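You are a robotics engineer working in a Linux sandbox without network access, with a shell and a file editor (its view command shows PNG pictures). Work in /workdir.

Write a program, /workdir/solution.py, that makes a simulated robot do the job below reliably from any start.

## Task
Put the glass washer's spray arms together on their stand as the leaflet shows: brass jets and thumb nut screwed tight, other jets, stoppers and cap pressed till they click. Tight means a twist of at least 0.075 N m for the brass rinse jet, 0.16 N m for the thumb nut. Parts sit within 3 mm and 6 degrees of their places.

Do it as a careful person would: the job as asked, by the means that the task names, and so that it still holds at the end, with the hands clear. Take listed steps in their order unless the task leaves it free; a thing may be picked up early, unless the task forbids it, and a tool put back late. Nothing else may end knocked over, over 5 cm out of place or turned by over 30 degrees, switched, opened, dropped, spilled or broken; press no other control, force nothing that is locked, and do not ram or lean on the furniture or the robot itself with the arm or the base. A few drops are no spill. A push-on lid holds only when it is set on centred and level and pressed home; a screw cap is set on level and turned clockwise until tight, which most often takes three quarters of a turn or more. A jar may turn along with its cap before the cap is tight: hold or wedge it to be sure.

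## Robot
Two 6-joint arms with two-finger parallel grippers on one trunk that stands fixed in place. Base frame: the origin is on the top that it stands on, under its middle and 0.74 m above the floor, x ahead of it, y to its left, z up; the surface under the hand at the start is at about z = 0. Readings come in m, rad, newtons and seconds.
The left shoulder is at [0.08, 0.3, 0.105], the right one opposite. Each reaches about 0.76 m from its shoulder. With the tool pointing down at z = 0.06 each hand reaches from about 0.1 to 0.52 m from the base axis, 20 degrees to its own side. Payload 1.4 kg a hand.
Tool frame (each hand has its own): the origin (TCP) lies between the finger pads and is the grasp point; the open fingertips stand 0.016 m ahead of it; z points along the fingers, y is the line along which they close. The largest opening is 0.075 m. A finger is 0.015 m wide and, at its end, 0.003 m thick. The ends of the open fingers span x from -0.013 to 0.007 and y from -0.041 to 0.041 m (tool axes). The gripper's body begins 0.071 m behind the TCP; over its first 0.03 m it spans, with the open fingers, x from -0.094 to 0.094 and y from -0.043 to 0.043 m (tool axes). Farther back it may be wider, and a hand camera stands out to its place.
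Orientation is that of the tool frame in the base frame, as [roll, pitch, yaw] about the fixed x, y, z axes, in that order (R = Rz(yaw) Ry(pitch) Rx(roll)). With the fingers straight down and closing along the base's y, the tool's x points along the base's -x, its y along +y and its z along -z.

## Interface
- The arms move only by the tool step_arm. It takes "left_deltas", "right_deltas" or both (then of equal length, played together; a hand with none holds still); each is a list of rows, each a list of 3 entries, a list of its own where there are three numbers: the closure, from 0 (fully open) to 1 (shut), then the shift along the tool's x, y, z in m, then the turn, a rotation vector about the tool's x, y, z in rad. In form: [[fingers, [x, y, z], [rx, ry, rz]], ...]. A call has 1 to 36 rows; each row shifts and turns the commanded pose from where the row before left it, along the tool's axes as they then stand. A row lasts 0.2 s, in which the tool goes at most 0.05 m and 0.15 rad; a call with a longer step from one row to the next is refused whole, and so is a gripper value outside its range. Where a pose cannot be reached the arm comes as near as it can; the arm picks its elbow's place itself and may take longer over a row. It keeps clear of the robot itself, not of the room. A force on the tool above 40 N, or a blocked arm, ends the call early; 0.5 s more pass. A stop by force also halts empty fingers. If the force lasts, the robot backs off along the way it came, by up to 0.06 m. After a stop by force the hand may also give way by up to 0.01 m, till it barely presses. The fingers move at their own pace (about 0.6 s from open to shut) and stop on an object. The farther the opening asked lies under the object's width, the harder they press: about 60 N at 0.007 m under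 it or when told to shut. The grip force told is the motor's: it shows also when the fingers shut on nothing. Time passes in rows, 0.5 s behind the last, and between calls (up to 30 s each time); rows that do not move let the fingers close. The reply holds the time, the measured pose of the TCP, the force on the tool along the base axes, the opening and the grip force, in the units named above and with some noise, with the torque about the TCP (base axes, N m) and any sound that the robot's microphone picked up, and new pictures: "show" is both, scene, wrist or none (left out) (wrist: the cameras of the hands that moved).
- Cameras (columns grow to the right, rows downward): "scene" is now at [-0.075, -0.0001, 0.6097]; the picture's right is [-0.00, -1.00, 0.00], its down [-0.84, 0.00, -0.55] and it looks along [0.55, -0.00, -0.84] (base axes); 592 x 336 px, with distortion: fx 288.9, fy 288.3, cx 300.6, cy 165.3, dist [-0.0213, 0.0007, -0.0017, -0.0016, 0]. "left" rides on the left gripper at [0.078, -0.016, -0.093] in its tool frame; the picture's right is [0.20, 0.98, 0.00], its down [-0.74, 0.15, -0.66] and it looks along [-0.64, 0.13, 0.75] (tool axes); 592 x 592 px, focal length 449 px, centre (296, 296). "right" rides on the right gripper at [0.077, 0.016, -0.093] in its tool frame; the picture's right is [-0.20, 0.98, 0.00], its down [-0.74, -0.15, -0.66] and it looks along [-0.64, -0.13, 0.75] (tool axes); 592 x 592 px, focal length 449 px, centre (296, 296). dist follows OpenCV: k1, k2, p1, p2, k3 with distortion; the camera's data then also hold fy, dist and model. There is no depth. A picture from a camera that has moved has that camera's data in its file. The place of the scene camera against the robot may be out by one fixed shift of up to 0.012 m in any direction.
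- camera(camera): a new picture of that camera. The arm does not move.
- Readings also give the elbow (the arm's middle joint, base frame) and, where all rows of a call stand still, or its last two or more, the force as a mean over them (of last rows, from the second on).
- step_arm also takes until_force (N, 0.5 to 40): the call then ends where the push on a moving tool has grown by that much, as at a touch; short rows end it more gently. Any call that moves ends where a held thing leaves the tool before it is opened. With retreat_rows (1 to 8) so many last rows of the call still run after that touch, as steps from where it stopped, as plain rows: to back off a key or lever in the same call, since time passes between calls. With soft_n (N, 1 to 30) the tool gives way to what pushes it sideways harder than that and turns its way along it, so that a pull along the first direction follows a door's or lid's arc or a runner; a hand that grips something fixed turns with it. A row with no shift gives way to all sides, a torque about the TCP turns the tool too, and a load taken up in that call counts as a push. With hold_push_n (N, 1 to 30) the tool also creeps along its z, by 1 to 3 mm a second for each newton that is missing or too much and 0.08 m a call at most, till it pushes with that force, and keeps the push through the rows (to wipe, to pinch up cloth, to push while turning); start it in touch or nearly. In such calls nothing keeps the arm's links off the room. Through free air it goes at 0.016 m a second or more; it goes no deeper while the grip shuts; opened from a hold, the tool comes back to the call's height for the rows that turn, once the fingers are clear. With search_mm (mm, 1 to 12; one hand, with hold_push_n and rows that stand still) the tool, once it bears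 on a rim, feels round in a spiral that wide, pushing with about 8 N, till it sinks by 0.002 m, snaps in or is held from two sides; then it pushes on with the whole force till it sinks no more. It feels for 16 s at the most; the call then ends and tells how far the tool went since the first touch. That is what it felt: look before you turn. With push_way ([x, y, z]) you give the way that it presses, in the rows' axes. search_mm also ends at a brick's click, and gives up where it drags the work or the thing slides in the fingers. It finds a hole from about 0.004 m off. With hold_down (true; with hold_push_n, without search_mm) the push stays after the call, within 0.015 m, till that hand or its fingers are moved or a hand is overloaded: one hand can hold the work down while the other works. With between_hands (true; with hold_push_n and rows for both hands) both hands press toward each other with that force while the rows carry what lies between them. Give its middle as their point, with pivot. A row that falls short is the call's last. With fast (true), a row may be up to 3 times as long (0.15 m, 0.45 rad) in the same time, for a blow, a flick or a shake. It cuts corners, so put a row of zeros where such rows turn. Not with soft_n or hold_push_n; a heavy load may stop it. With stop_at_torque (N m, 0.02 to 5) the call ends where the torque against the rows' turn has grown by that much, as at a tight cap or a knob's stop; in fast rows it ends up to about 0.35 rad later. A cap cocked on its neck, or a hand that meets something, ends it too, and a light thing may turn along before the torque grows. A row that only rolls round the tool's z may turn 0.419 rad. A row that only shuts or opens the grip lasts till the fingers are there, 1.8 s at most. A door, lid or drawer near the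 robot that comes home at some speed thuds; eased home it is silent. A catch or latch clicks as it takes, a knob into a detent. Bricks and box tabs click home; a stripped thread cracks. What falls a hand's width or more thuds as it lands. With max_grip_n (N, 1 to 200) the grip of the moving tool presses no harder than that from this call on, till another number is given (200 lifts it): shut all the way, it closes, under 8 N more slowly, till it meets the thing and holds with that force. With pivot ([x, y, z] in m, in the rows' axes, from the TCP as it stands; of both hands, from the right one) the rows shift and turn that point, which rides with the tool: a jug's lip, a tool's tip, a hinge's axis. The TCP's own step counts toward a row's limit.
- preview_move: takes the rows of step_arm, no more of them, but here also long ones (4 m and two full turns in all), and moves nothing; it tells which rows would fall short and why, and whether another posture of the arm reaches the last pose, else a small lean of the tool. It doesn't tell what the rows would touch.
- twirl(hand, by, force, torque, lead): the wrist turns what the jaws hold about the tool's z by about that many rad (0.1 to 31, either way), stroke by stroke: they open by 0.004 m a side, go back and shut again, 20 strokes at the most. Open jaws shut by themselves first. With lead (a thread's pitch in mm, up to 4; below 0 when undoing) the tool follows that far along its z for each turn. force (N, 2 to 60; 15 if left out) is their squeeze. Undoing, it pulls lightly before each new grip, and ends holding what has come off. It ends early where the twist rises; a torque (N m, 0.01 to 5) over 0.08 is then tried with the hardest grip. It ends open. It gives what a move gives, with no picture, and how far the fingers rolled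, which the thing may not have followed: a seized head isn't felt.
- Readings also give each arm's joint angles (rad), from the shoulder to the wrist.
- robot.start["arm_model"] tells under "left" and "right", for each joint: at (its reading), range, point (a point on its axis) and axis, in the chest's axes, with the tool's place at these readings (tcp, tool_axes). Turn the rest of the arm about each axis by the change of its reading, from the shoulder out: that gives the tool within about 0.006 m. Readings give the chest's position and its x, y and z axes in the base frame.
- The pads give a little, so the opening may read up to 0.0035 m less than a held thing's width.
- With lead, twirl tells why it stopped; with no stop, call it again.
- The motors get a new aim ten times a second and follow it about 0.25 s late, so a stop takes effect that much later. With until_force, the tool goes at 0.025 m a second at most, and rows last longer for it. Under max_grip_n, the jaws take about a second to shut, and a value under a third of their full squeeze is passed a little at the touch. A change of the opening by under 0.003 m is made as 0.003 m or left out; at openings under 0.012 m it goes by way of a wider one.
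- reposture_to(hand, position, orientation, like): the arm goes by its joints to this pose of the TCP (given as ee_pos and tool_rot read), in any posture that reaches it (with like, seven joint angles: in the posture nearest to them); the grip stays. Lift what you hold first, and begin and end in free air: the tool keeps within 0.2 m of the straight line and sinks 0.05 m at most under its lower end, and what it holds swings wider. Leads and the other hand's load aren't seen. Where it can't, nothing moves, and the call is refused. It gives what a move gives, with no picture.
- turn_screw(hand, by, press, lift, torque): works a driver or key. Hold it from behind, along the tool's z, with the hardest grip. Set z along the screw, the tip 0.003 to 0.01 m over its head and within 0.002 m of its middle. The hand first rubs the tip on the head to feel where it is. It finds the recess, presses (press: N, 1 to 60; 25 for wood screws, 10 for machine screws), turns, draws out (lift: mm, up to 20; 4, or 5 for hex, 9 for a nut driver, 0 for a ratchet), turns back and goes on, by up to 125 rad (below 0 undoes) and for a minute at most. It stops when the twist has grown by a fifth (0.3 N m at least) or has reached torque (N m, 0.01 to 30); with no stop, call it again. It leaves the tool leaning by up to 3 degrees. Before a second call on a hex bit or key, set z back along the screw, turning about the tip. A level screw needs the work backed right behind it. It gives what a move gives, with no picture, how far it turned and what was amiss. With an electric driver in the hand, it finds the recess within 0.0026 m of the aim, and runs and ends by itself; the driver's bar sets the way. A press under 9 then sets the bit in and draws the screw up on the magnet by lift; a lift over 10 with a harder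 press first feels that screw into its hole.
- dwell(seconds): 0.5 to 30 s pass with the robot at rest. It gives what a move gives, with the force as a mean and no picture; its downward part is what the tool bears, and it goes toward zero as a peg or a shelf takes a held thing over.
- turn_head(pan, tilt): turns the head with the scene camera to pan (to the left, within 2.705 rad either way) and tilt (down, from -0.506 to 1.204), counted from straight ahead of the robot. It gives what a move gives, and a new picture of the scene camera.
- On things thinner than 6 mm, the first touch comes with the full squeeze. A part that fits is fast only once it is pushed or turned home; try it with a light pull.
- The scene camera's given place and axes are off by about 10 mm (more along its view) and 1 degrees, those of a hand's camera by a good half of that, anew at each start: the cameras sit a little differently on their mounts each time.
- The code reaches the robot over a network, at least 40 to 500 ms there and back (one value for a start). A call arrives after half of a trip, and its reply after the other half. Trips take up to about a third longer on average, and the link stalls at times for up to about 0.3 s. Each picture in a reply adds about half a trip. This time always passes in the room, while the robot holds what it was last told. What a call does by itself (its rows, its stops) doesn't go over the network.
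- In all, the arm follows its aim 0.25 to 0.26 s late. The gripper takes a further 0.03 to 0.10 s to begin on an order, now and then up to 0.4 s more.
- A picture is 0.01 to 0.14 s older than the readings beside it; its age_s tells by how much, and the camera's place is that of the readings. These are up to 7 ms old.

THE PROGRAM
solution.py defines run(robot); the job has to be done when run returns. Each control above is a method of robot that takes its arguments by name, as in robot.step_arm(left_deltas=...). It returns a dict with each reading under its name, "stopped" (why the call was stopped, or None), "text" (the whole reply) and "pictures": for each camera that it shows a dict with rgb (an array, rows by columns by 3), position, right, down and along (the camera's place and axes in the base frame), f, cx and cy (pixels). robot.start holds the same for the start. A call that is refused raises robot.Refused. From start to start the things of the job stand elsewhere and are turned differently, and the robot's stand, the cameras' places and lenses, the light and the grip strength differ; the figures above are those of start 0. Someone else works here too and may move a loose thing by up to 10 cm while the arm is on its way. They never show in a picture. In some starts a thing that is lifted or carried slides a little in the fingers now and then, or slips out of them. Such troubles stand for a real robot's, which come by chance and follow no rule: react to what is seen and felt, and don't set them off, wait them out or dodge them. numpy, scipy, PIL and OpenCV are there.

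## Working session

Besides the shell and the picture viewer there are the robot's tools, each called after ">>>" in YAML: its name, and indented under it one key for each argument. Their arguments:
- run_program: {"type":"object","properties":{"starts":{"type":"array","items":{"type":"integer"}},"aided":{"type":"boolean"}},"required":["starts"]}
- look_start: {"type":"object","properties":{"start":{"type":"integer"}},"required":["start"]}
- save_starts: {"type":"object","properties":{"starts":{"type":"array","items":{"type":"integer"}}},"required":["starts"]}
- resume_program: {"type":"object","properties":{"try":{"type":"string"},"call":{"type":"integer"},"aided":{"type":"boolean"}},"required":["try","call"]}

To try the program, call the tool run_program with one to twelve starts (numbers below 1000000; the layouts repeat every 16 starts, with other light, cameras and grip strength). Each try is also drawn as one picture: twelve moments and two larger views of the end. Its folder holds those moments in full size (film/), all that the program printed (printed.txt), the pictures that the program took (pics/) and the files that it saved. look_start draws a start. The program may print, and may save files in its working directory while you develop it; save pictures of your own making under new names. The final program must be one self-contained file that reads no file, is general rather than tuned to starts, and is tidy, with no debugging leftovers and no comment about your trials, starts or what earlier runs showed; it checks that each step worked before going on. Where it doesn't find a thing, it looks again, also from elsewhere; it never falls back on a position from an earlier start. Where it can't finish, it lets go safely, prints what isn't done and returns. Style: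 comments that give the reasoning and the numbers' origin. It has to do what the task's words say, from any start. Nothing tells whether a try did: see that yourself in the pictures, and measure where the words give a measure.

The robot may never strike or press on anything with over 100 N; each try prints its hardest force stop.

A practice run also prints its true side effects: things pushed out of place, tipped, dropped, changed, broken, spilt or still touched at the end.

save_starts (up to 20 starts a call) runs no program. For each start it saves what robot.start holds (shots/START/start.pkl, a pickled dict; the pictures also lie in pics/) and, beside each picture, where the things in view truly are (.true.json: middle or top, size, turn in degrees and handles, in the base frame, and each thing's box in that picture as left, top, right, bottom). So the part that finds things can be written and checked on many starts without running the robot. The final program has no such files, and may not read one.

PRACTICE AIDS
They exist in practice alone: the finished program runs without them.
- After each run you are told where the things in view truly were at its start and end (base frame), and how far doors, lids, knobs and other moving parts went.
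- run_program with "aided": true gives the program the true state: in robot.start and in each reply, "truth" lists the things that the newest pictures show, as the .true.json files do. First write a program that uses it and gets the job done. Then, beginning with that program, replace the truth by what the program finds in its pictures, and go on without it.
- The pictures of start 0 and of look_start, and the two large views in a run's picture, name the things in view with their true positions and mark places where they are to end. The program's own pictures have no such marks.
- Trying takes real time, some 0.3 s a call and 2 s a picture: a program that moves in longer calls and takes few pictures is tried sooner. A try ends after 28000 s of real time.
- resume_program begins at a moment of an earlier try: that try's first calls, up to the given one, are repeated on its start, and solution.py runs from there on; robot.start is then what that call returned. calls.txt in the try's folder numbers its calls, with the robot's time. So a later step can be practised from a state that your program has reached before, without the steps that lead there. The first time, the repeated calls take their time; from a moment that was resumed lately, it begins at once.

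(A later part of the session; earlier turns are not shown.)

```bash
cd /workdir && cat src/10_geometry.py src/30_vision.py
```

```text
"""Puts the glass washer's spray arms together on their stand."""
import contextlib
import functools
import itertools

import cv2
import numpy as np
from numpy.linalg import inv, norm
from scipy.linalg import block_diag
from scipy.spatial import ConvexHull, cKDTree
from scipy.spatial.transform import Rotation

cv2.setNumThreads(1)
MM, DEG = 1e-3, np.pi / 180
EX, EY, UP = np.eye(3)


# ---------------------------------------------------------------- poses and shapes

def rot(vector):
    """Rotation matrix of a rotation vector, or of many."""
    vector = np.asarray(vector, float)
    return Rotation.from_rotvec(vector.reshape(-1, 3)).as_matrix().reshape(vector.shape + (3,))


def turn_of(R):
    """Rotation vector of a rotation matrix, or of many."""
    return Rotation.from_matrix(R.reshape(-1, 3, 3)).as_rotvec().reshape(R.shape[:-1])


def frame(R=np.eye(3), p=(0, 0, 0)):
    M = np.zeros(np.broadcast_shapes(np.shape(R)[:-2], np.shape(p)[:-1]) + (4, 4))
    M[..., :3, :3], M[..., :3, 3], M[..., 3, 3] = R, p, 1
    return M


def apply(M, points):
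    return points @ np.swapaxes(M[..., :3, :3], -1, -2) + (M[..., None, :3, 3] if M.ndim > 2 else M[:3, 3])


def nudge(M, step):
    """The pose shifted by step[:3] and turned about its own origin by step[3:], in the outer axes."""
    step = np.asarray(step, float)
    return frame(rot(step[..., 3:]) @ M[..., :3, :3], M[..., :3, 3] + step[..., :3])


def offset(A, B):
    """The step for which nudge(B, step) is A."""
    turn = turn_of(A[..., :3, :3] @ np.swapaxes(B[..., :3, :3], -1, -2))
    return np.concatenate([A[..., :3, 3] - B[..., :3, 3], turn], -1)


def raised(M, height):
    return frame(M[..., :3, :3], M[..., :3, 3] + np.multiply.outer(height, UP))


def level(M):
    """The pose set flat on the table."""
    return frame(rot(np.arctan2(M[1, 0], M[0, 0]) * UP), M[:3, 3] * [1, 1, 0])


def unit(v):
    return v / np.maximum(norm(v, axis=-1, keepdims=True), 1e-12)


def heading(angle):
    return np.stack([np.cos(angle), np.sin(angle), np.zeros_like(angle)], -1)


def lever(arm):
    """Turns a small shift and turn about one point into those about a point `arm` away from it."""
    L = np.eye(6)
    L[:3, 3:] = np.cross(arm, np.eye(3))
    return L


def spread(shift, turn):
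    """Covariance of a pose from standard deviations in mm and degrees (one number or three each)."""
    return np.diag(np.r_[np.broadcast_to(shift, 3) * MM, np.broadcast_to(turn, 3) * DEG] ** 2)


def along(starts, spans, step):
    """Points every `step` along straight pieces, and the direction at each."""
    counts = np.maximum(1, np.round(norm(spans, axis=1) / step)).astype(int)
    piece = np.repeat(np.arange(len(counts)), counts)
    share = (np.arange(len(piece)) - (np.cumsum(counts) - counts)[piece] + .5) / counts[piece]
    return starts[piece] + share[:, None] * spans[piece], unit(spans)[piece]


class Lathe:
    """A turned shape: its closed (radius, height) profile in mm, going out, up and in again.

    The circles at the corners listed in `smooth` show in a picture only as part of the silhouette.
    """

    def __init__(self, profile, at=(0, 0, 0), smooth=()):
        self.profile, self.at, self.smooth = np.array(profile, float) * MM, np.array(at, float) * MM, smooth
        self.spans = np.roll(self.profile, -1, 0) - self.profile
        self.normals = unit(self.spans[:, ::-1] * [1, -1])
        self.off_axis = 2 * self.profile[:, 0] + self.spans[:, 0] > 0
        ring = heading(np.arange(12) * 30 * DEG)
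        self.corners = np.vstack([r * ring + z * UP for r, z in self.profile]) + self.at

    def edges(self, eye, step):
        eye = eye - self.at
        points, ways = [], []
        for i, (r, z) in enumerate(self.profile):
            if r > 0:
                out = heading(np.linspace(0, 2 * np.pi, max(10, int(2 * np.pi * r / step)), endpoint=False))
                a, b = (nr * (out @ eye - r) + nz * (eye[2] - z) > 0 for nr, nz in self.normals[[i - 1, i]])
                out = out[a ^ b if i in self.smooth else a | b]
                points.append(r * out + z * UP)
                ways.append(out[:, [1, 0, 2]] * [-1, 1, 0])
            nr, nz = self.normals[i]
            grazing = (r - nz / nr * (eye[2] - z)) / max(np.hypot(*eye[:2]), 1e-9) if nr > .05 else 1
            if abs(grazing) < 1:
                p, d = along(self.profile[[i]], self.spans[[i]], step)
                for out in heading(np.arctan2(eye[1], eye[0]) + np.arccos(grazing) * np.array([1, -1])):
                    points.append(p @ [out, UP])
                    ways.append(d @ [out, UP])
        return np.vstack(points) + self.at, np.vstack(ways)

    def hides(self, points, rays):
        """Whether each ray meets one of the cones that make up the surface."""
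        o, v = (points - self.at).T[:, :, None], rays.T[:, :, None]
        (r, z), (dr, dz) = self.profile[self.off_axis].T, self.spans[self.off_axis].T
        dz = np.where(np.abs(dz) < 1e-6, 1e-6, dz)
        r0, rv = r + dr / dz * (o[2] - z), dr / dz * v[2]
        a, b = v[0] ** 2 + v[1] ** 2 - rv ** 2, o[0] * v[0] + o[1] * v[1] - r0 * rv
        disc = b * b - a * (o[0] ** 2 + o[1] ** 2 - r0 ** 2)
        t = (np.sqrt(np.maximum(disc, 0)) * [[[1]], [[-1]]] - b) / a
        share = (o[2] + t * v[2] - z) / dz
        return ((disc > 0) & (t > .6 * MM) & (share >= 0) & (share <= 1)).any((0, 2))

    def dots(self, step):
        return np.vstack([r * heading(np.linspace(0, 2 * np.pi, int(7 * r / step) + 2)[1:]) + z * UP
                          for r, z in along(self.profile, self.spans, step / 2)[0]]) + self.at


class Block:
    """The convex hull of corners given in mm. Of a plain one only the silhouette shows."""

    def __init__(self, corners, plain=False):
        hull = ConvexHull(np.array(corners, float) * MM)
        planes, self.corners = hull.equations, hull.points[hull.vertices]
        ribs = np.array([(*np.delete(face, k), i, j) for i, face in enumerate(hull.simplices)
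                         for k, j in enumerate(hull.neighbors[i]) if j > i and planes[i, :3] @ planes[j, :3] < .9999])
        self.starts = hull.points[ribs[:, 0]]
        self.spans = hull.points[ribs[:, 1]] - self.starts
        self.sides = planes[ribs[:, 2:]]
        self.smooth = plain | (self.sides[:, :, :3].prod(1).sum(1) > .8)
        self.planes, self.faces = np.unique(planes.round(6), axis=0), hull.points[hull.simplices]

    def edges(self, eye, step):
        a, b = (self.sides @ np.r_[eye, 1] > 0).T
        shown = np.where(self.smooth, a ^ b, a | b)
        return along(self.starts[shown], self.spans[shown], step)

    def hides(self, points, rays):
        rate = rays @ self.planes[:, :3].T + 1e-12
        t = -(points @ self.planes[:, :3].T + self.planes[:, 3] + .1 * MM) / rate
        return np.where(rate > 0, t, np.inf).min(1) > np.maximum(np.where(rate < 0, t, -np.inf).max(1), 0)

    def dots(self, step):
        a, b, c = self.faces.transpose(1, 0, 2)
        faces = np.repeat(self.faces, (norm(np.cross(b - a, c - a), axis=1) / step ** 2 / 3).astype(int), 0)
        inner = np.einsum('nk,nki->ni', np.random.default_rng(0).dirichlet([1, 1, 1], len(faces)), faces)
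        return np.vstack([self.corners, along(self.starts, self.spans, step)[0], inner])


class Wire:
    """A line through points given in mm."""

    def __init__(self, corners):
        self.corners = np.array(corners, float) * MM

    def edges(self, eye, step):
        return along(self.corners[:-1], np.diff(self.corners, axis=0), step)

    def hides(self, points, rays):
        return np.zeros(len(points), bool)

    def dots(self, step):
        return self.edges(None, step)[0]


def box(xs, ys, zs, plain=False):
    return Block(list(itertools.product(xs, ys, zs)), plain)


def tube(radius, low, high, bore=0, at=(0, 0, 0)):
    return Lathe([(bore, low), (radius, low), (radius, high), (bore, high)], at)


class Body:
    """Several shapes as one. `dots` are points about `step` apart on its surface, `few_dots` some of them."""

    ribs = 0  # by how much the true outline waves about that of the shapes

    def __init__(self, shapes, step=3.5 * MM):
        self.shapes, self.corners = shapes, np.vstack([shape.corners for shape in shapes])
        self.middles = np.array([shape.corners.mean(0) for shape in shapes])
        self.radii = np.array([norm(shape.corners - m, axis=1).max() for shape, m in zip(shapes, self.middles)])
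        self.middle = (self.corners.min(0) + self.corners.max(0)) / 2
        self.radius = norm(self.corners - self.middle, axis=1).max()
        self.long = bool(self.radius > .05)
        dots = np.vstack([shape.dots(step) for shape in shapes])
        self.dots, self.few_dots = (dots[np.unique((dots / cell).round(), axis=0, return_index=True)[1]]
                                    for cell in (step, 9 * MM))

    def hides(self, points, eye):
        rays, hidden = unit(eye - points), np.zeros(len(points), bool)
        apart = self.middles[:, None] - points
        near = (apart ** 2).sum(2) - np.maximum((apart * rays).sum(2), 0) ** 2 < self.radii[:, None] ** 2
        for shape, some in zip(self.shapes, near):
            if some.any():
                hidden[some] |= shape.hides(points[some], rays[some])
        return hidden

    def outline(self, eye, step):
        """Points on the edges that can be seen from `eye`, and the edge's direction at each."""
        points, ways = map(np.vstack, zip(*(shape.edges(eye, step) for shape in self.shapes)))
        seen = ~self.hides(points, eye)
        return points[seen], ways[seen]


class Thing:
    """A body at a pose. `score` is how well it fitted in the closest picture so far, at `scale` pixels a metre."""

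    def __init__(self, kind, pose):
        self.kind, self.pose, self.score, self.scale = kind, pose, 0, 0

    @property
    def middle(self):
        return apply(self.pose, self.kind.middle)

    @property
    def dots(self):
        return apply(self.pose, self.kind.dots)

    @property
    def flipped(self):
        """Its pose if it lay in the same place end for end."""
        return self.pose @ frame(rot(np.pi * EY), 2 * self.kind.middle)

    def correct(self, change):
        self.pose = nudge(self.pose, change)

    def hides(self, points, eye):
        back = inv(self.pose)
        return self.kind.hides(apply(back, points), apply(back, eye))


# ---------------------------------------------------------------- finding a body in a picture

def sample(image, uv):
    """The image at sub-pixel places; zero outside it."""
    flat = uv.reshape(-1, 2).astype(np.float32)
    padded = np.vstack([flat, np.zeros((-len(flat) % 1024 + 1024, 2), np.float32)]).reshape(-1, 1024, 2)
    values = cv2.remap(image, padded, None, cv2.INTER_LINEAR).reshape((-1,) + image.shape[2:])
    return values[:len(flat)].reshape(uv.shape[:-1] + image.shape[2:])


def edge_weight(contrast):
    """0 to 1. Grain and soft shadows change the brightness by under 3 % a pixel, true edges by over 10 %."""
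    return contrast ** 2 / (contrast ** 2 + .045 ** 2)


def agreement(field, normals):
    """From 1 where the edge field runs as the normals say to -1 where it crosses them."""
    u, v = np.moveaxis(normals, -1, 0)
    return field[..., 0] * (u * u - v * v) + field[..., 1] * 2 * u * v


def camera_pose(picture):
    axes = np.array([picture['right'], picture['down'], picture['along']]).T
    return frame(rot(turn_of(axes)), picture['position'])


class Fit:
    """Where a body was found.

    info and pull are the normal equations of the edges alone about `pose`. `shown` tells for each point of the
    outline how well an edge showed there, and `normals` are the outline's normals, pointing outwards.
    """

    def __init__(self, pose, info=np.zeros((6, 6)), pull=np.zeros(6), shown=np.zeros(0), normals=np.zeros((0, 2))):
        self.pose, self.info, self.pull = pose, info, pull
        facing = normals @ heading(np.arange(16) * np.pi / 8)[:, :2].T
        both, one = facing ** 4, np.maximum(facing, 0) ** 4
        # The share of the outline that showed: in all, of what runs in the worst direction, and on the worst side.
        # What is mistaken for a piece of a straight edge is poor all round, and for a corner, isn't closed.
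        self.score = shown.sum() / (len(shown) + 4)
        self.all_round = (shown @ both / (both.sum(0) + 2)).min()
        self.closed = ((shown @ one + .8 * self.score) / (one.sum(0) + 2)).min()


class View:
    """One picture, its camera's pose, and which of its pixels are free of the hand."""

    def __init__(self, picture):
        self.rgb, self.f, self.pose = picture['rgb'], picture['f'], camera_pose(picture)
        self.centre = np.array([picture['cx'], picture['cy']]) - .5
        if 'dist' in picture:
            lens = [np.array([[self.f, 0, self.centre[0]], [0, fy, self.centre[1]], [0, 0, 1]])
                    for fy in (picture['fy'], self.f)]
            self.rgb = cv2.undistort(self.rgb, lens[0], np.array(picture['dist'], float), None, lens[1])
        self.smooth = cv2.GaussianBlur(self.rgb.astype(np.float32), (0, 0), .8)
        self.free = np.pad(np.ones(np.subtract(self.rgb.shape[:2], 6), np.float32), 3)
        self.fields, self.furniture = {}, None

    @property
    def eye(self):
        return self.pose[:3, 3]

    def project(self, points):
        local = (points - self.eye) @ self.pose[:3, :3]
        return self.centre + self.f * local[..., :2] / np.maximum(local[..., 2:], MM)

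    def scale(self, points):
        """Pixels per metre at these points."""
        return self.f / np.maximum((points - self.eye) @ self.pose[:3, 2], MM)

    def ground(self, uv, height):
        """Where the rays of these pixels come down to a height; rays that don't end far away."""
        rays = np.concatenate([(uv - self.centre) / self.f, np.ones_like(uv[..., :1])], -1) @ self.pose[:3, :3].T
        return self.eye + rays * ((height - self.eye[2]) / np.minimum(rays[..., 2], -1e-3))[..., None]

    def shows(self, points):
        return sample(self.free, self.project(points)) > .99

    def colours(self):
        """Hue and shade of each pixel, as Part gives them. White is the brightest of what is nearly grey."""
        logs = np.log(self.smooth + 3)
        grey = logs[self.free > 0][::17]
        grey = grey[np.ptp(grey, axis=1) <= max(.35, np.percentile(np.ptp(grey, axis=1), 10))]
        logs = logs - np.median(grey[grey[:, 1] >= np.percentile(grey[:, 1], 75)], 0)
        return logs @ np.array([[1, 0, 0], [-1, -1, 1], [0, 1, 0]], np.float32)

    def silhouette(self, things, grow=0):
        mask = np.zeros(self.free.shape, np.uint8)
        for thing in things:
            for shape in thing.kind.shapes:
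                corners = apply(thing.pose, shape.corners)
                corners = self.project(corners[(corners - self.eye) @ self.pose[:3, 2] > 10 * MM])
                if len(corners):
                    cv2.fillConvexPoly(mask, cv2.convexHull(corners.round().astype(np.int32)), 1)
        return cv2.dilate(mask, np.ones((2 * grow + 1,) * 2, np.uint8)) > 0

    def field(self, blur):
        """The direction of the edges as (cos, sin) of twice their normal's angle, scaled by their weight."""
        if blur not in self.fields:
            if blur:
                self.fields[blur] = cv2.GaussianBlur(self.field(0), (0, 0), blur) * np.hypot(1, blur / 1.5)
            else:
                gx, gy = (cv2.Sobel(self.smooth, cv2.CV_32F, *d) / 8 for d in ((1, 0), (0, 1)))
                double = np.dstack([(gx * gx - gy * gy).sum(2), (2 * gx * gy).sum(2)])
                power = norm(double, axis=2) + 1e-6
                weight = edge_weight(np.sqrt(power) / (self.smooth.mean(2) + 25))
                self.fields[0] = double * (weight * self.free / power)[..., None]
        return self.fields[blur]

    def edges(self, body, M, gap, others):
        """Points about `gap` pixels apart on the edges that neither the hand nor other things hide."""
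        step = gap * norm(apply(M, body.middle) - self.eye) / self.f
        points, ways = body.outline(apply(inv(M), self.eye), step)
        placed = apply(M, points)
        seen = self.shows(placed)
        for other in others:
            seen[seen] = ~other.hides(placed[seen], self.eye)
        return points[seen], ways[seen]

    def draw(self, points, ways, M):
        """Where a body's edge points lie in the room and in the picture, and their normals in the picture."""
        placed = apply(M, points)
        uv = self.project(placed)
        return placed, uv, unit(self.project(apply(M, points + ways * 1e-4)) - uv)[..., ::-1] * [-1, 1]

    def trace(self, thing):
        """The pixels of a thing's edges."""
        return self.project(apply(thing.pose, self.edges(thing.kind, thing.pose, 1.5, ())[0]))

    def seek(self, uv, normals, reach):
        """How many pixels along each normal the nearest clear edge lies, and that edge's weight."""
        steps = np.arange(-reach - 2, reach + 2.1, .5)
        line = uv[:, None] + steps[:, None] * normals[:, None]
        side = (normals[:, ::-1] * [1.5, -1.5])[:, None]
        profile = sum(sample(self.smooth, line + k * side) for k in (-1, 0, 1)) / 3
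        slope = norm(profile[:, 2:] - profile[:, :-2], axis=2)
        before, here, after = slope[:, :-2], slope[:, 1:-1], slope[:, 2:]
        free = cv2.erode(sample(self.free, line), np.ones((1, 7), np.uint8))[:, 2:-2] > .99
        contrast = here / (profile.mean(2)[:, 2:-2] + 25)
        weight = edge_weight(contrast) * ((here >= before) & (here > after) & free)
        place = steps[2:-2] + .25 * np.clip((before - after) / np.minimum(before - 2 * here + after, -1e-9), -1, 1)
        best = np.arange(len(uv)), (weight * contrast ** .25 * np.exp(-(steps[2:-2] / reach) ** 2)).argmax(1)
        found = sample(self.field(0), uv + place[best][:, None] * normals)
        return place[best], weight[best] * np.clip(agreement(unit(found), normals), 0, 1) ** 2

    def rates(self, points, normals, M):
        """Pixels that each point moves along its normal per shift and turn of the body."""
        local = (points - self.eye) @ self.pose[:3, :3]
        g = np.c_[normals, -(normals * local[:, :2]).sum(1) / local[:, 2]] * self.f / local[:, 2:]
        g = g @ self.pose[:3, :3].T
        return np.c_[g, np.cross(points - M[:3, 3], g)]

    def fit(self, body, M, doubt, prior=None, reaches=(5, 3, 2, 2), gap=4, others=()):
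        """Draws the body from M onto the picture's edges; it is expected at `prior` with covariance `doubt`."""
        prior, hold = M if prior is None else prior, inv(doubt)
        for reach in reaches:
            points, uv, normals = self.draw(*self.edges(body, M, gap, others), M)
            if len(points) < 8:
                return Fit(M)
            miss, weight = self.seek(uv, normals, reach)
            J, astray, step = self.rates(points, normals, M), offset(M, prior), np.zeros(6)
            for width in reach / np.arange(1, 5):
                # Neighbouring points share their errors, so a long outline counts as no more than 60 of them.
                w = weight / (1 + ((miss - J @ step) / width) ** 2) ** 2 * min(1, 60 / len(points))
                info = J.T @ (J * w[:, None])
                step = np.linalg.solve(info + hold, J.T @ (w * miss) - hold @ astray)
            M, miss = nudge(M, step), miss - J @ step
        shown = weight ** (.5 if body.ribs else 1) * np.exp(-.5 * (miss / np.hypot(1, body.ribs * self.scale(points))) ** 2)
        outwards = np.sign(((uv - self.project(apply(M, body.middle))) * normals).sum(1, keepdims=True))
        return Fit(M, info, J.T @ (w * miss), shown, normals * outwards)

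    def sharp_edges(self):
        """The weight of the edges that a blur flattens, which it doesn't do to shading and highlights."""
        fine, coarse = (np.sqrt(sum(cv2.Sobel(image, cv2.CV_32F, *d) ** 2 for d in ((1, 0), (0, 1))).sum(2)) / 8
                        for image in (self.smooth, cv2.GaussianBlur(self.smooth, (0, 0), 2.5)))
        return edge_weight(1.5 * np.maximum(fine - coarse, 0) / (self.smooth.mean(2) + 25)) * self.free

    def strays(self, thing):
        """The length of the edges inside a thing's outline that it doesn't explain, over that of its own."""
        own, inside = self.trace(thing), np.argwhere(self.silhouette([thing]))[::3, ::-1]
        if not len(own) or not len(inside):
            return 1
        inside = inside[cKDTree(own).query(inside)[0] > 2.5 + 2 * thing.kind.ribs * self.scale(thing.middle)]
        return (self.sharp_edges[inside[:, 1], inside[:, 0]] ** 2).sum() / (1.5 * len(own))

    def match(self, points, ways, poses, blur):
        """A quick measure of how many of these edge points lie on the picture's edges, for many poses."""
        _, uv, normals = self.draw(points, ways, poses)
        return agreement(sample(self.field(blur), uv), normals).sum(-1)

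    def cover(self, points, ways, poses, slack):
        """Like match, but a point counts once if any edge of its direction lies within `slack` pixels of it."""
        if ('cover', slack) not in self.fields:
            planes = np.maximum(self.field(0) @ heading(np.arange(8) * np.pi / 4)[:, :2].T.astype(np.float32), 0) ** 3
            planes /= (self.field(0) ** 2).sum(2, keepdims=True) + .01
            disc = cv2.getStructuringElement(cv2.MORPH_ELLIPSE, (2 * slack + 1,) * 2)
            self.fields['cover', slack] = cv2.blur(cv2.dilate(planes, disc), (3, 3))
        _, uv, normals = self.draw(points, ways, poses)
        u, v = np.moveaxis(np.clip(uv + .5, 0, np.subtract(self.free.shape[::-1], 1)).astype(int), -1, 0)
        plane = np.round(np.arctan2(normals[..., 1], normals[..., 0]) * 8 / np.pi).astype(int) % 8
        return self.fields['cover', slack][v, u, plane].sum(-1)

    def find(self, body, prior, doubt, gap=4, others=()):
        """Like fit, for any doubt: random poses are first bred towards the edges, from blurred to sharp."""
        points, ways = self.edges(body, prior, gap, others)
        if len(points) < 8:
            return Fit(prior)
        points, ways = points[::1 + len(points) // 120], ways[::1 + len(points) // 120]
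        J = self.rates(*self.draw(points, ways, prior)[::2], prior)
        mean, cover, hold, rng = np.zeros(6), doubt, inv(doubt), np.random.default_rng(0)
        for _ in range(5):
            blur = np.sqrt(((J @ cover) * J).sum(1).mean()) / 3
            if blur < .8:
                break
            steps = rng.multivariate_normal(mean, 1.5 * cover, int(np.clip(200 * blur, 200, 1500)), method='eigh')
            merit = self.match(points, ways, nudge(prior, steps), min(round(blur), 6))
            best = steps[np.argsort(((steps @ hold) * steps).sum(1) / 10 - merit)[:len(steps) // 100 + 10]]
            mean, cover = best[:6].mean(0), np.cov(best.T) + .02 * cover
        return self.fit(body, nudge(prior, mean), doubt, prior, gap=gap, others=others)
```

```bash
cd /workdir && cat src/40_chain.py src/50_arm.py
```

```text
# ---------------------------------------------------------------- an arm's joints

JOINTS = [0, 1, 3, 4, 5, 6]  # the third of the seven readings is a joint that these arms don't have


def angle_about(axis, a, b):
    """The turn about the axis that takes a towards b."""
    return np.arctan2(np.cross(a, b) @ axis, (a * b).sum(-1) - (a @ axis) * (b @ axis))


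class Chain:
    """An upright joint, three parallel ones, and two whose axes cross in the wrist."""

    def __init__(self, start, hand):
        model, chest = start['arm_model'][hand], np.array(start['chest position'])
        self.at, self.range = (np.array(model[key])[JOINTS] for key in ('at', 'range'))
        self.points, self.axes = np.array(model['point'])[JOINTS] + chest, unit(np.array(model['axis'])[JOINTS])
        self.rest = frame(rot(turn_of(np.array(model['tool_axes']).T)), model['tcp'] + chest)
        self.twists = frame(np.cross(np.eye(3), self.axes[:, None]), np.cross(self.points, self.axes))
        self.twists[:, 3, 3] = 0
        self.wrist = self.points[5] + self.axes[5] * ((self.points[4] - self.points[5]) @ self.axes[5])

    def turns(self, q):
        d = (q - self.at)[..., None, None]
        return np.moveaxis(np.eye(4) + np.sin(d) * self.twists + (1 - np.cos(d)) * (self.twists @ self.twists), -3, 0)

    def tool(self, q, bends=(np.eye(4),) * 7):
        """The tool's pose; bends are small displacements before each joint and before the tool."""
        M = bends[6] @ self.rest
        for bend, turn in zip(bends[5::-1], self.turns(q)[::-1]):
            M = bend @ turn @ M
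        return M

    def rates(self, q):
        """How the tool moves per displacement before each joint and before the tool, and per turn of each joint."""
        links = [np.eye(4), *itertools.accumulate(self.turns(q), np.matmul)]
        tcp = apply(links[6], self.rest[:3, 3])
        per_bend = np.array([lever(tcp - apply(link, point)) @ np.kron(np.eye(2), link[:3, :3])
                             for link, point in zip(links, [*self.points, self.rest[:3, 3]])])
        return per_bend, np.einsum('jab,jb->aj', per_bend[:6, :, 3:], self.axes)

    def joints(self, M):
        """The joint angles for one tool pose or for many; not a number where the arm is too short."""
        (up, across, _, _, sway, roll), (foot, shoulder, elbow, knuckle) = self.axes, self.points[:4]
        move = M @ inv(self.rest)
        wrist = move[..., :3, :3] @ self.wrist + move[..., :3, 3]
        d0 = angle_about(up, np.cross(across, UP), wrist - foot)
        back = rot(-d0[..., None] * up)
        R, wrist = back @ move[..., :3, :3], (back @ (wrist - foot)[..., None])[..., 0] + foot
        lean = angle_about(sway, across, roll)
        d4 = np.sign(lean) * np.arccos(np.clip(R @ roll @ across, -1, 1)) - lean
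        pitch = angle_about(across, rot(d4[..., None] * sway) @ roll, R @ roll)
        d5 = angle_about(roll, (rot(pitch[..., None] * across) @ sway)[..., None, :] @ R, sway)[..., 0]
        reach = wrist - rot(pitch[..., None] * across) @ (self.wrist - knuckle) - shoulder
        upper, fore = elbow - shoulder, knuckle - elbow
        cosine = ((reach ** 2).sum(-1) - upper @ upper - fore @ fore) / (2 * norm(upper) * norm(fore))
        d2 = np.arccos(np.where(np.abs(cosine) < 1, cosine, np.nan)) - angle_about(across, upper, fore)
        d1 = angle_about(across, upper + rot(np.nan_to_num(d2)[..., None] * across) @ fore, reach)
        q = self.at + np.stack([d0, d1, d2, pitch - d1 - d2, d4, d5], -1)
        middle = self.range.mean(1)
        return (q - middle + np.pi) % (2 * np.pi) - np.pi + middle

    def slack(self, q):
        """How far the nearest joint is from its stop; below zero where the pose is out of reach."""
        return np.nan_to_num(np.minimum(q - self.range[:, 0], self.range[:, 1] - q).min(-1), nan=-1)


# ---------------------------------------------------------------- moving an arm

# A moving joint trails its command by a fixed angle (rad; the shoulder by more, the more it bears) and by a time (s).
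FRICTION = np.array([5.5, 0, 12, 10.5, 10, 10]) * 1e-3
LAG = np.array([0, .08, .08, .22, .22, .2])
STIFFNESS = np.array([80, 80, 80, 10, 10, 10])  # N m for each rad that a joint is held back from its command
ROW = .2


class Setback(Exception):
    """A step went wrong in a way that a new attempt may put right."""


class Arm:
    """One arm: its readings, the estimate of how far they are off, and moves that allow for friction.

    `error` holds a small displacement before each joint and before the tool (7 x 6), half of each joint's
    backlash (6), and what is left over near the present posture (6).
    """

    def __init__(self, robot, hand):
        self.robot, self.hand, self.chain = robot, hand, Chain(robot.start, hand)
        self.side = 1 if hand == 'left' else -1
        self.uncalibrate()
        self.play = np.zeros(6)  # -1 to 1: where each joint is in its backlash
        self.opening, self.held, self.q, self.heard = .075, None, None, ''
        self.read(robot.start)
        self.command, self.bias, self.looked_from = self.q, np.zeros(6), self.q
        view = View(robot.start['pictures'][hand])
        self.told_mount, self.mount = inv(self.chain.tool(self.q)) @ view.pose, self.find_mount(view)
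        eye = self.mount[:3, 3] / MM + [4, 0, -12]
        self.lens = Block(list(itertools.product((-17, 17), repeat=3)) @ self.mount[:3, :3].T + eye)
        self.sight = Block([eye, *itertools.product((8, 18), (-8, 8), (-3, 0))])
        self.rod = Block([end + corner for end in (eye, np.array([-18, 0, -115]))
                          for corner in itertools.product((-6, 6), repeat=3)])

    def uncalibrate(self):
        self.error = np.r_[np.zeros(42), 4e-3, np.zeros(11)]
        self.correct(0)

    def doubt(self):
        """2 mm and 0.6 degrees a link and 1.2 degrees a joint add up to the 2 to 6 degrees told for the tool."""
        links = [spread(2, .6) + np.outer(*[np.r_[0, 0, 0, axis]] * 2) * .02 ** 2 for axis in self.chain.axes]
        return block_diag(*links, spread(2, .6), np.eye(6) * 2e-3 ** 2, LOCAL_DOUBT)

    def correct(self, change):
        self.error = self.error + change
        places = frame(p=[*self.chain.points, self.chain.rest[:3, 3]])
        self.bends = nudge(places, self.error[:42].reshape(7, 6) + np.outer(np.arange(7) == 6, self.error[48:]))
        self.bends = self.bends @ inv(places)

    def rates(self):
        """How the camera moves with each entry of `error`."""
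        per_bend, per_joint = self.chain.rates(self.q)
        return lever(self.camera[:3, 3] - self.pose[:3, 3]) @ np.hstack([*per_bend, -per_joint * self.play, per_bend[6]])

    def find_mount(self, view):
        """The camera's true place on the hand, from where the edges of the open fingers show."""
        wires = Body([Wire((np.array(line) + [0, self.width / 2 / MM, 0]) * [1, side, 1])
                      for line in (FINGER_SIDE, FINGER_BACK) for side in (1, -1)])
        told = self.chain.tool(self.q)
        doubt = lever(told[:3, 3] - view.eye) @ spread(4, .45) @ lever(told[:3, 3] - view.eye).T
        fits = [view.fit(wires, nudge(told, np.r_[view.pose[:3, :2] @ shift * MM, 0, 0, 0]), doubt, told,
                         reaches=(12, 8, 5, 3, 2, 2)) for shift in itertools.product((-5, 0, 5), repeat=2)]
        return inv(max(fits, key=lambda fit: fit.score).pose) @ view.pose

    def read(self, reply):
        told = frame(Rotation.from_euler('xyz', reply[self.hand + '_tool_rot']).as_matrix(), reply[self.hand + '_ee_pos'])
        q = self.chain.joints(told)
        if self.q is not None:
            self.play = np.clip(self.play + (q - self.q) / 4e-3, -1, 1)
        self.q, self.reply, self.heard = q, reply, self.heard + str(reply.get('heard', ''))
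        self.width, self.torque = reply[self.hand + '_width'], np.array(reply[self.hand + '_torque'])

    @property
    def angles(self):
        """The joints' angles beyond their backlash."""
        return self.q - self.error[42:48] * self.play

    @property
    def pose(self):
        return self.pose_at(self.angles)

    @property
    def camera(self):
        return self.pose @ self.mount

    def pose_at(self, angles):
        return self.chain.tool(angles, self.bends)

    def angles_for(self, M):
        """The joint angles at which the tool truly has this pose, or these poses."""
        q = self.chain.joints(M @ inv(self.pose) @ self.chain.tool(self.angles))
        for _ in range(3):
            q = np.where(np.isnan(q), self.angles, q)
            q = self.chain.joints(M @ inv(self.pose_at(q)) @ self.chain.tool(q))
        return q

    def grounded(self, poses):
        """These tool poses, raised or lowered till the held part touches the table."""
        return raised(poses, -apply(poses @ self.held.pose, self.held.kind.corners)[..., 2].min(-1))

    def fingers(self):
        return [Thing(body, self.pose @ frame(p=side * self.width / 2 * EY)) for body, side in zip(FINGERS, (1, -1))]

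    def row(self, step=np.eye(4)):
        return [float(np.clip(1 - self.opening / .075, 0, 1)), step[:3, 3].tolist(), turn_of(step[:3, :3]).tolist()]

    def rows_through(self, aims, fast=False):
        """Rows that take the joints' command through these angles, one each, or more where one would be too long."""
        aims = np.clip(aims, *(self.chain.range + [.004, -.004]).T)
        poses, rows = self.chain.tool(np.vstack([self.command, aims])), []
        for before, after in zip(poses, poses[1:]):
            way = offset(after, before)
            count = int(max(norm(way[:3]) / .049, norm(way[3:]) / .148) / (1 + 2 * fast)) + 1
            parts = nudge(before, np.outer(np.linspace(0, 1, count + 1), way))
            rows += map(self.row, inv(parts[:-1]) @ parts[1:])
        self.command = aims[-1]
        return rows

    def play_rows(self, rows, **options):
        """Returns why the rows ended early, if they did."""
        for first in range(0, len(rows), 36):
            reply = self.robot.step_arm(**{self.hand + '_deltas': rows[first:first + 36]}, **options)
            self.read(reply)
            trouble = reply['stopped'] or next((key for key in reply if 'out of reach' in key), None)
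            if trouble:
                self.resync()
                return trouble

    def resync(self):
        """No reading tells where a stop left the command, but a move to the present pose sets it to that."""
        position, orientation, like = (self.reply[self.hand + key] for key in ('_ee_pos', '_tool_rot', '_joint angles'))
        self.command = self.q
        with contextlib.suppress(self.robot.Refused):
            self.read(self.robot.reposture_to(hand=self.hand, position=position, orientation=orientation, like=like))

    def friction(self, q):
        """The shoulder's share is 0.052 rad for each metre that the wrist stands out."""
        wrist = apply(self.chain.tool(q) @ inv(self.chain.rest), self.chain.wrist[None])[..., 0, :]
        return FRICTION + np.multiply.outer(norm((wrist - self.chain.points[1])[..., :2], axis=-1), [0, .052, 0, 0, 0, 0])

    def timed(self, path, pace, fast):
        """The joint angles row by row along a list of them: `pace` metres a row, and less at both ends."""
        path = np.vstack([self.angles, path])
        poses = self.chain.tool(path)
        moves = norm(offset(poses[1:], poses[:-1]).reshape(-1, 2, 3), axis=2)
        turn = np.minimum(.12, 5 * pace) * (1 + fast)
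        rows = np.r_[0, np.cumsum(np.maximum(moves[:, 0] / pace, moves[:, 1] / turn) + 1e-6)]
        count = int(rows[-1] + min(2, 3 * rows[-1])) + 1
        speed = np.minimum(np.minimum(np.arange(count), np.arange(count)[::-1]) + .5, 2)
        times = np.r_[0, np.cumsum(speed)] / speed.sum() * rows[-1]
        return np.array([np.interp(times, rows, joint) for joint in path.T]).T

    def follow(self, path, pace=.015, free=True, push=0, twist=0, fast=False):
        """Goes through a list of joint angles. Each joint's command leads by as much as the joint trails.

        In free air the command then goes back to the joint, which would otherwise slip on at the next jolt.
        A held part is pushed down with `push` all the way, and tried with `twist` at the end.
        """
        if np.isnan(path).any():
            return 'a pose is out of reach'
        q = self.timed(path, pace, fast)
        steps = np.pad(np.diff(q, axis=0) * (np.ptp(q, axis=0) > 1e-3), ((1, 1), (0, 0)))
        aims, way = [], np.zeros(6)
        bias = self.bias + (self.load(push - self.held.kind.weight) if self.held else 0)
        for here, friction, before, after in zip(q, self.friction(q), steps, steps[1:]):
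            way = np.where(np.abs(after) > 1e-4, np.sign(after), way)
            aim = here + bias + (friction + self.error[42:48]) * way + LAG * (before + after) / (2 * ROW)
            aims.append(np.where(way, aim, self.command))
        aims += [aims[-1] + (self.load(0, twist, q[-1]) if twist else 0)] * 2 + [aims[-1] - friction * way] * free
        trouble = self.play_rows(self.rows_through(aims, fast), fast=fast)
        if free and not trouble:
            self.bias = self.bias + .2 * np.clip(q[-1] - self.angles, -.01, .01) * np.abs(way)
            if np.abs(q[-1] - self.angles).max() > .04:  # friction and sag leave a quarter of that at the most
                self.resync()
        return trouble

    def load(self, force, twist=0, q=None):
        """By how much the command must pass the joints for the held part to push down, and clockwise, so hard."""
        q = self.q if q is None else q
        rates = lever(self.pose_at(q)[:3, :3] @ self.held.pose[:3, 3]) @ self.chain.rates(q)[1]
        return -(force * rates[2] + twist * rates[5]) / STIFFNESS

    def way(self, start, *goals):
        """Joint angles along the straight lines from one pose to the next."""
        poses = []
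        for before, goal in zip([start, *goals], goals):
            way = offset(goal, before)
            poses.append(nudge(before, np.outer(np.linspace(0, 1, int(norm(way[:3]) / .008) + 2)[1:], way)))
        path = self.angles_for(np.vstack(poses))
        if self.chain.slack(path).min() < .012:
            raise Setback('a pose is out of reach')
        return path

    def go(self, path, pace=.015, **options):
        trouble = self.follow(path, pace, **options)
        if trouble:
            raise Setback(trouble)

    def move(self, *goals, **options):
        self.go(self.way(self.pose, *goals), **options)

    def shifted(self, point, shift, joints):
        """The joint angles at which a point of the tool is shifted so, if only these joints move."""
        rates = (lever(self.pose[:3, :3] @ point) @ self.chain.rates(self.q)[1])[:3, joints]
        angles = self.angles
        angles[joints] += np.linalg.lstsq(rates, shift, rcond=None)[0]
        return angles

    def settle(self, place, point, across, up, tries=4):
        """Brings a point of the tool to a place, within these tolerances.

        A joint stops up to 0.005 rad from its aim whenever it moves. So few of them move: the wrist, which has
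        the shortest lever, and the shoulder for the height.
        """
        for left in range(tries, -1, -1):
            miss = place - apply(self.pose, point)
            if not left or norm(miss[:2]) < across and abs(miss[2]) < up:
                return
            joints = [1, 3, 4] if norm(miss[:2]) < 4 * MM else [0, 1, 2]
            change = self.shifted(point, miss, joints) - self.angles
            change[np.abs(change) * .25 < .45 * np.where(np.arange(6) == 1, up, across)] = 0
            self.go([self.angles + change])

    def grip(self, opening, force=200):
        """Opens or shuts the fingers, after taking off any push that the arm would then give in to."""
        strained = np.abs(self.command - self.bias - self.q).max() > .015
        rows = self.rows_through([self.q + self.bias] * 2) if strained else []
        self.opening, self.held = opening, None if opening else self.held
        self.play_rows(rows + [self.row()], max_grip_n=force)

    def let_go(self, room):
        self.grip(min(self.width + room, .075))

    def picture(self):
        """A new picture. The joints may have crept since the last reading; its camera's place tells how far."""
        picture = self.robot.camera(camera=self.hand)['pictures'][self.hand]
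        self.q = self.chain.joints(camera_pose(picture) @ inv(self.told_mount))
        return picture

    def gaps(self, q, opening, points, floor, load=None):
        """For each posture, how far the hand and its load keep from these points and from the floor, and how far
        the points keep from the camera's line of sight to the pads.

        The pieces far from the finger tips are less well placed, so they count as a little larger. The robot keeps
        clear of itself by the poses that it reads, not by the true ones.
        """
        pieces = [(shape, frame(p=side * opening / 2 * EY), margin) for finger, side in zip(FINGERS, (1, -1))
                  for shape, margin in zip(finger.shapes, (0, 1.5 * MM, 4 * MM))]
        pieces += [(shape, np.eye(4), 4 * MM) for shape in (RAIL.shapes[0], MOTOR, WRIST, self.lens, self.rod)]
        if load:
            pieces.append((load.kind.hull, load.pose, 0))
        poses, told = self.pose_at(q), self.chain.tool(q)
        robot = ROBOT.dots[cKDTree(told[:, :3, 3]).query(ROBOT.dots)[0] < .16]
        local = np.hstack([apply(inv(poses), points), apply(inv(told), robot)]).astype(np.float32).transpose(2, 0, 1).copy()

        def distance(shape, M):
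            corners, planes = apply(M, shape.corners), shape.planes @ inv(M)
            near, least = np.ones(local.shape[1:], bool), np.full(len(poses), 30 * MM)
            for axis, low, high in zip(local, corners.min(0) - 25 * MM, corners.max(0) + 25 * MM):
                near &= (axis > low) & (axis < high)
            np.minimum.at(least, near.nonzero()[0], (planes[:, :3] @ local[:, near] + planes[:, 3:]).max(0))
            return least

        gap, height = np.min([distance(shape, M) - margin for shape, M, margin in pieces], 0), 1
        for shape, M, margin in pieces:
            placed = apply(poses @ M, shape.corners)
            height = np.minimum(height, (placed[..., 2] - floor(placed, .01 * (margin > 0) + .003)).min(1) - margin)
        return gap, height, distance(self.sight, np.eye(4))
```

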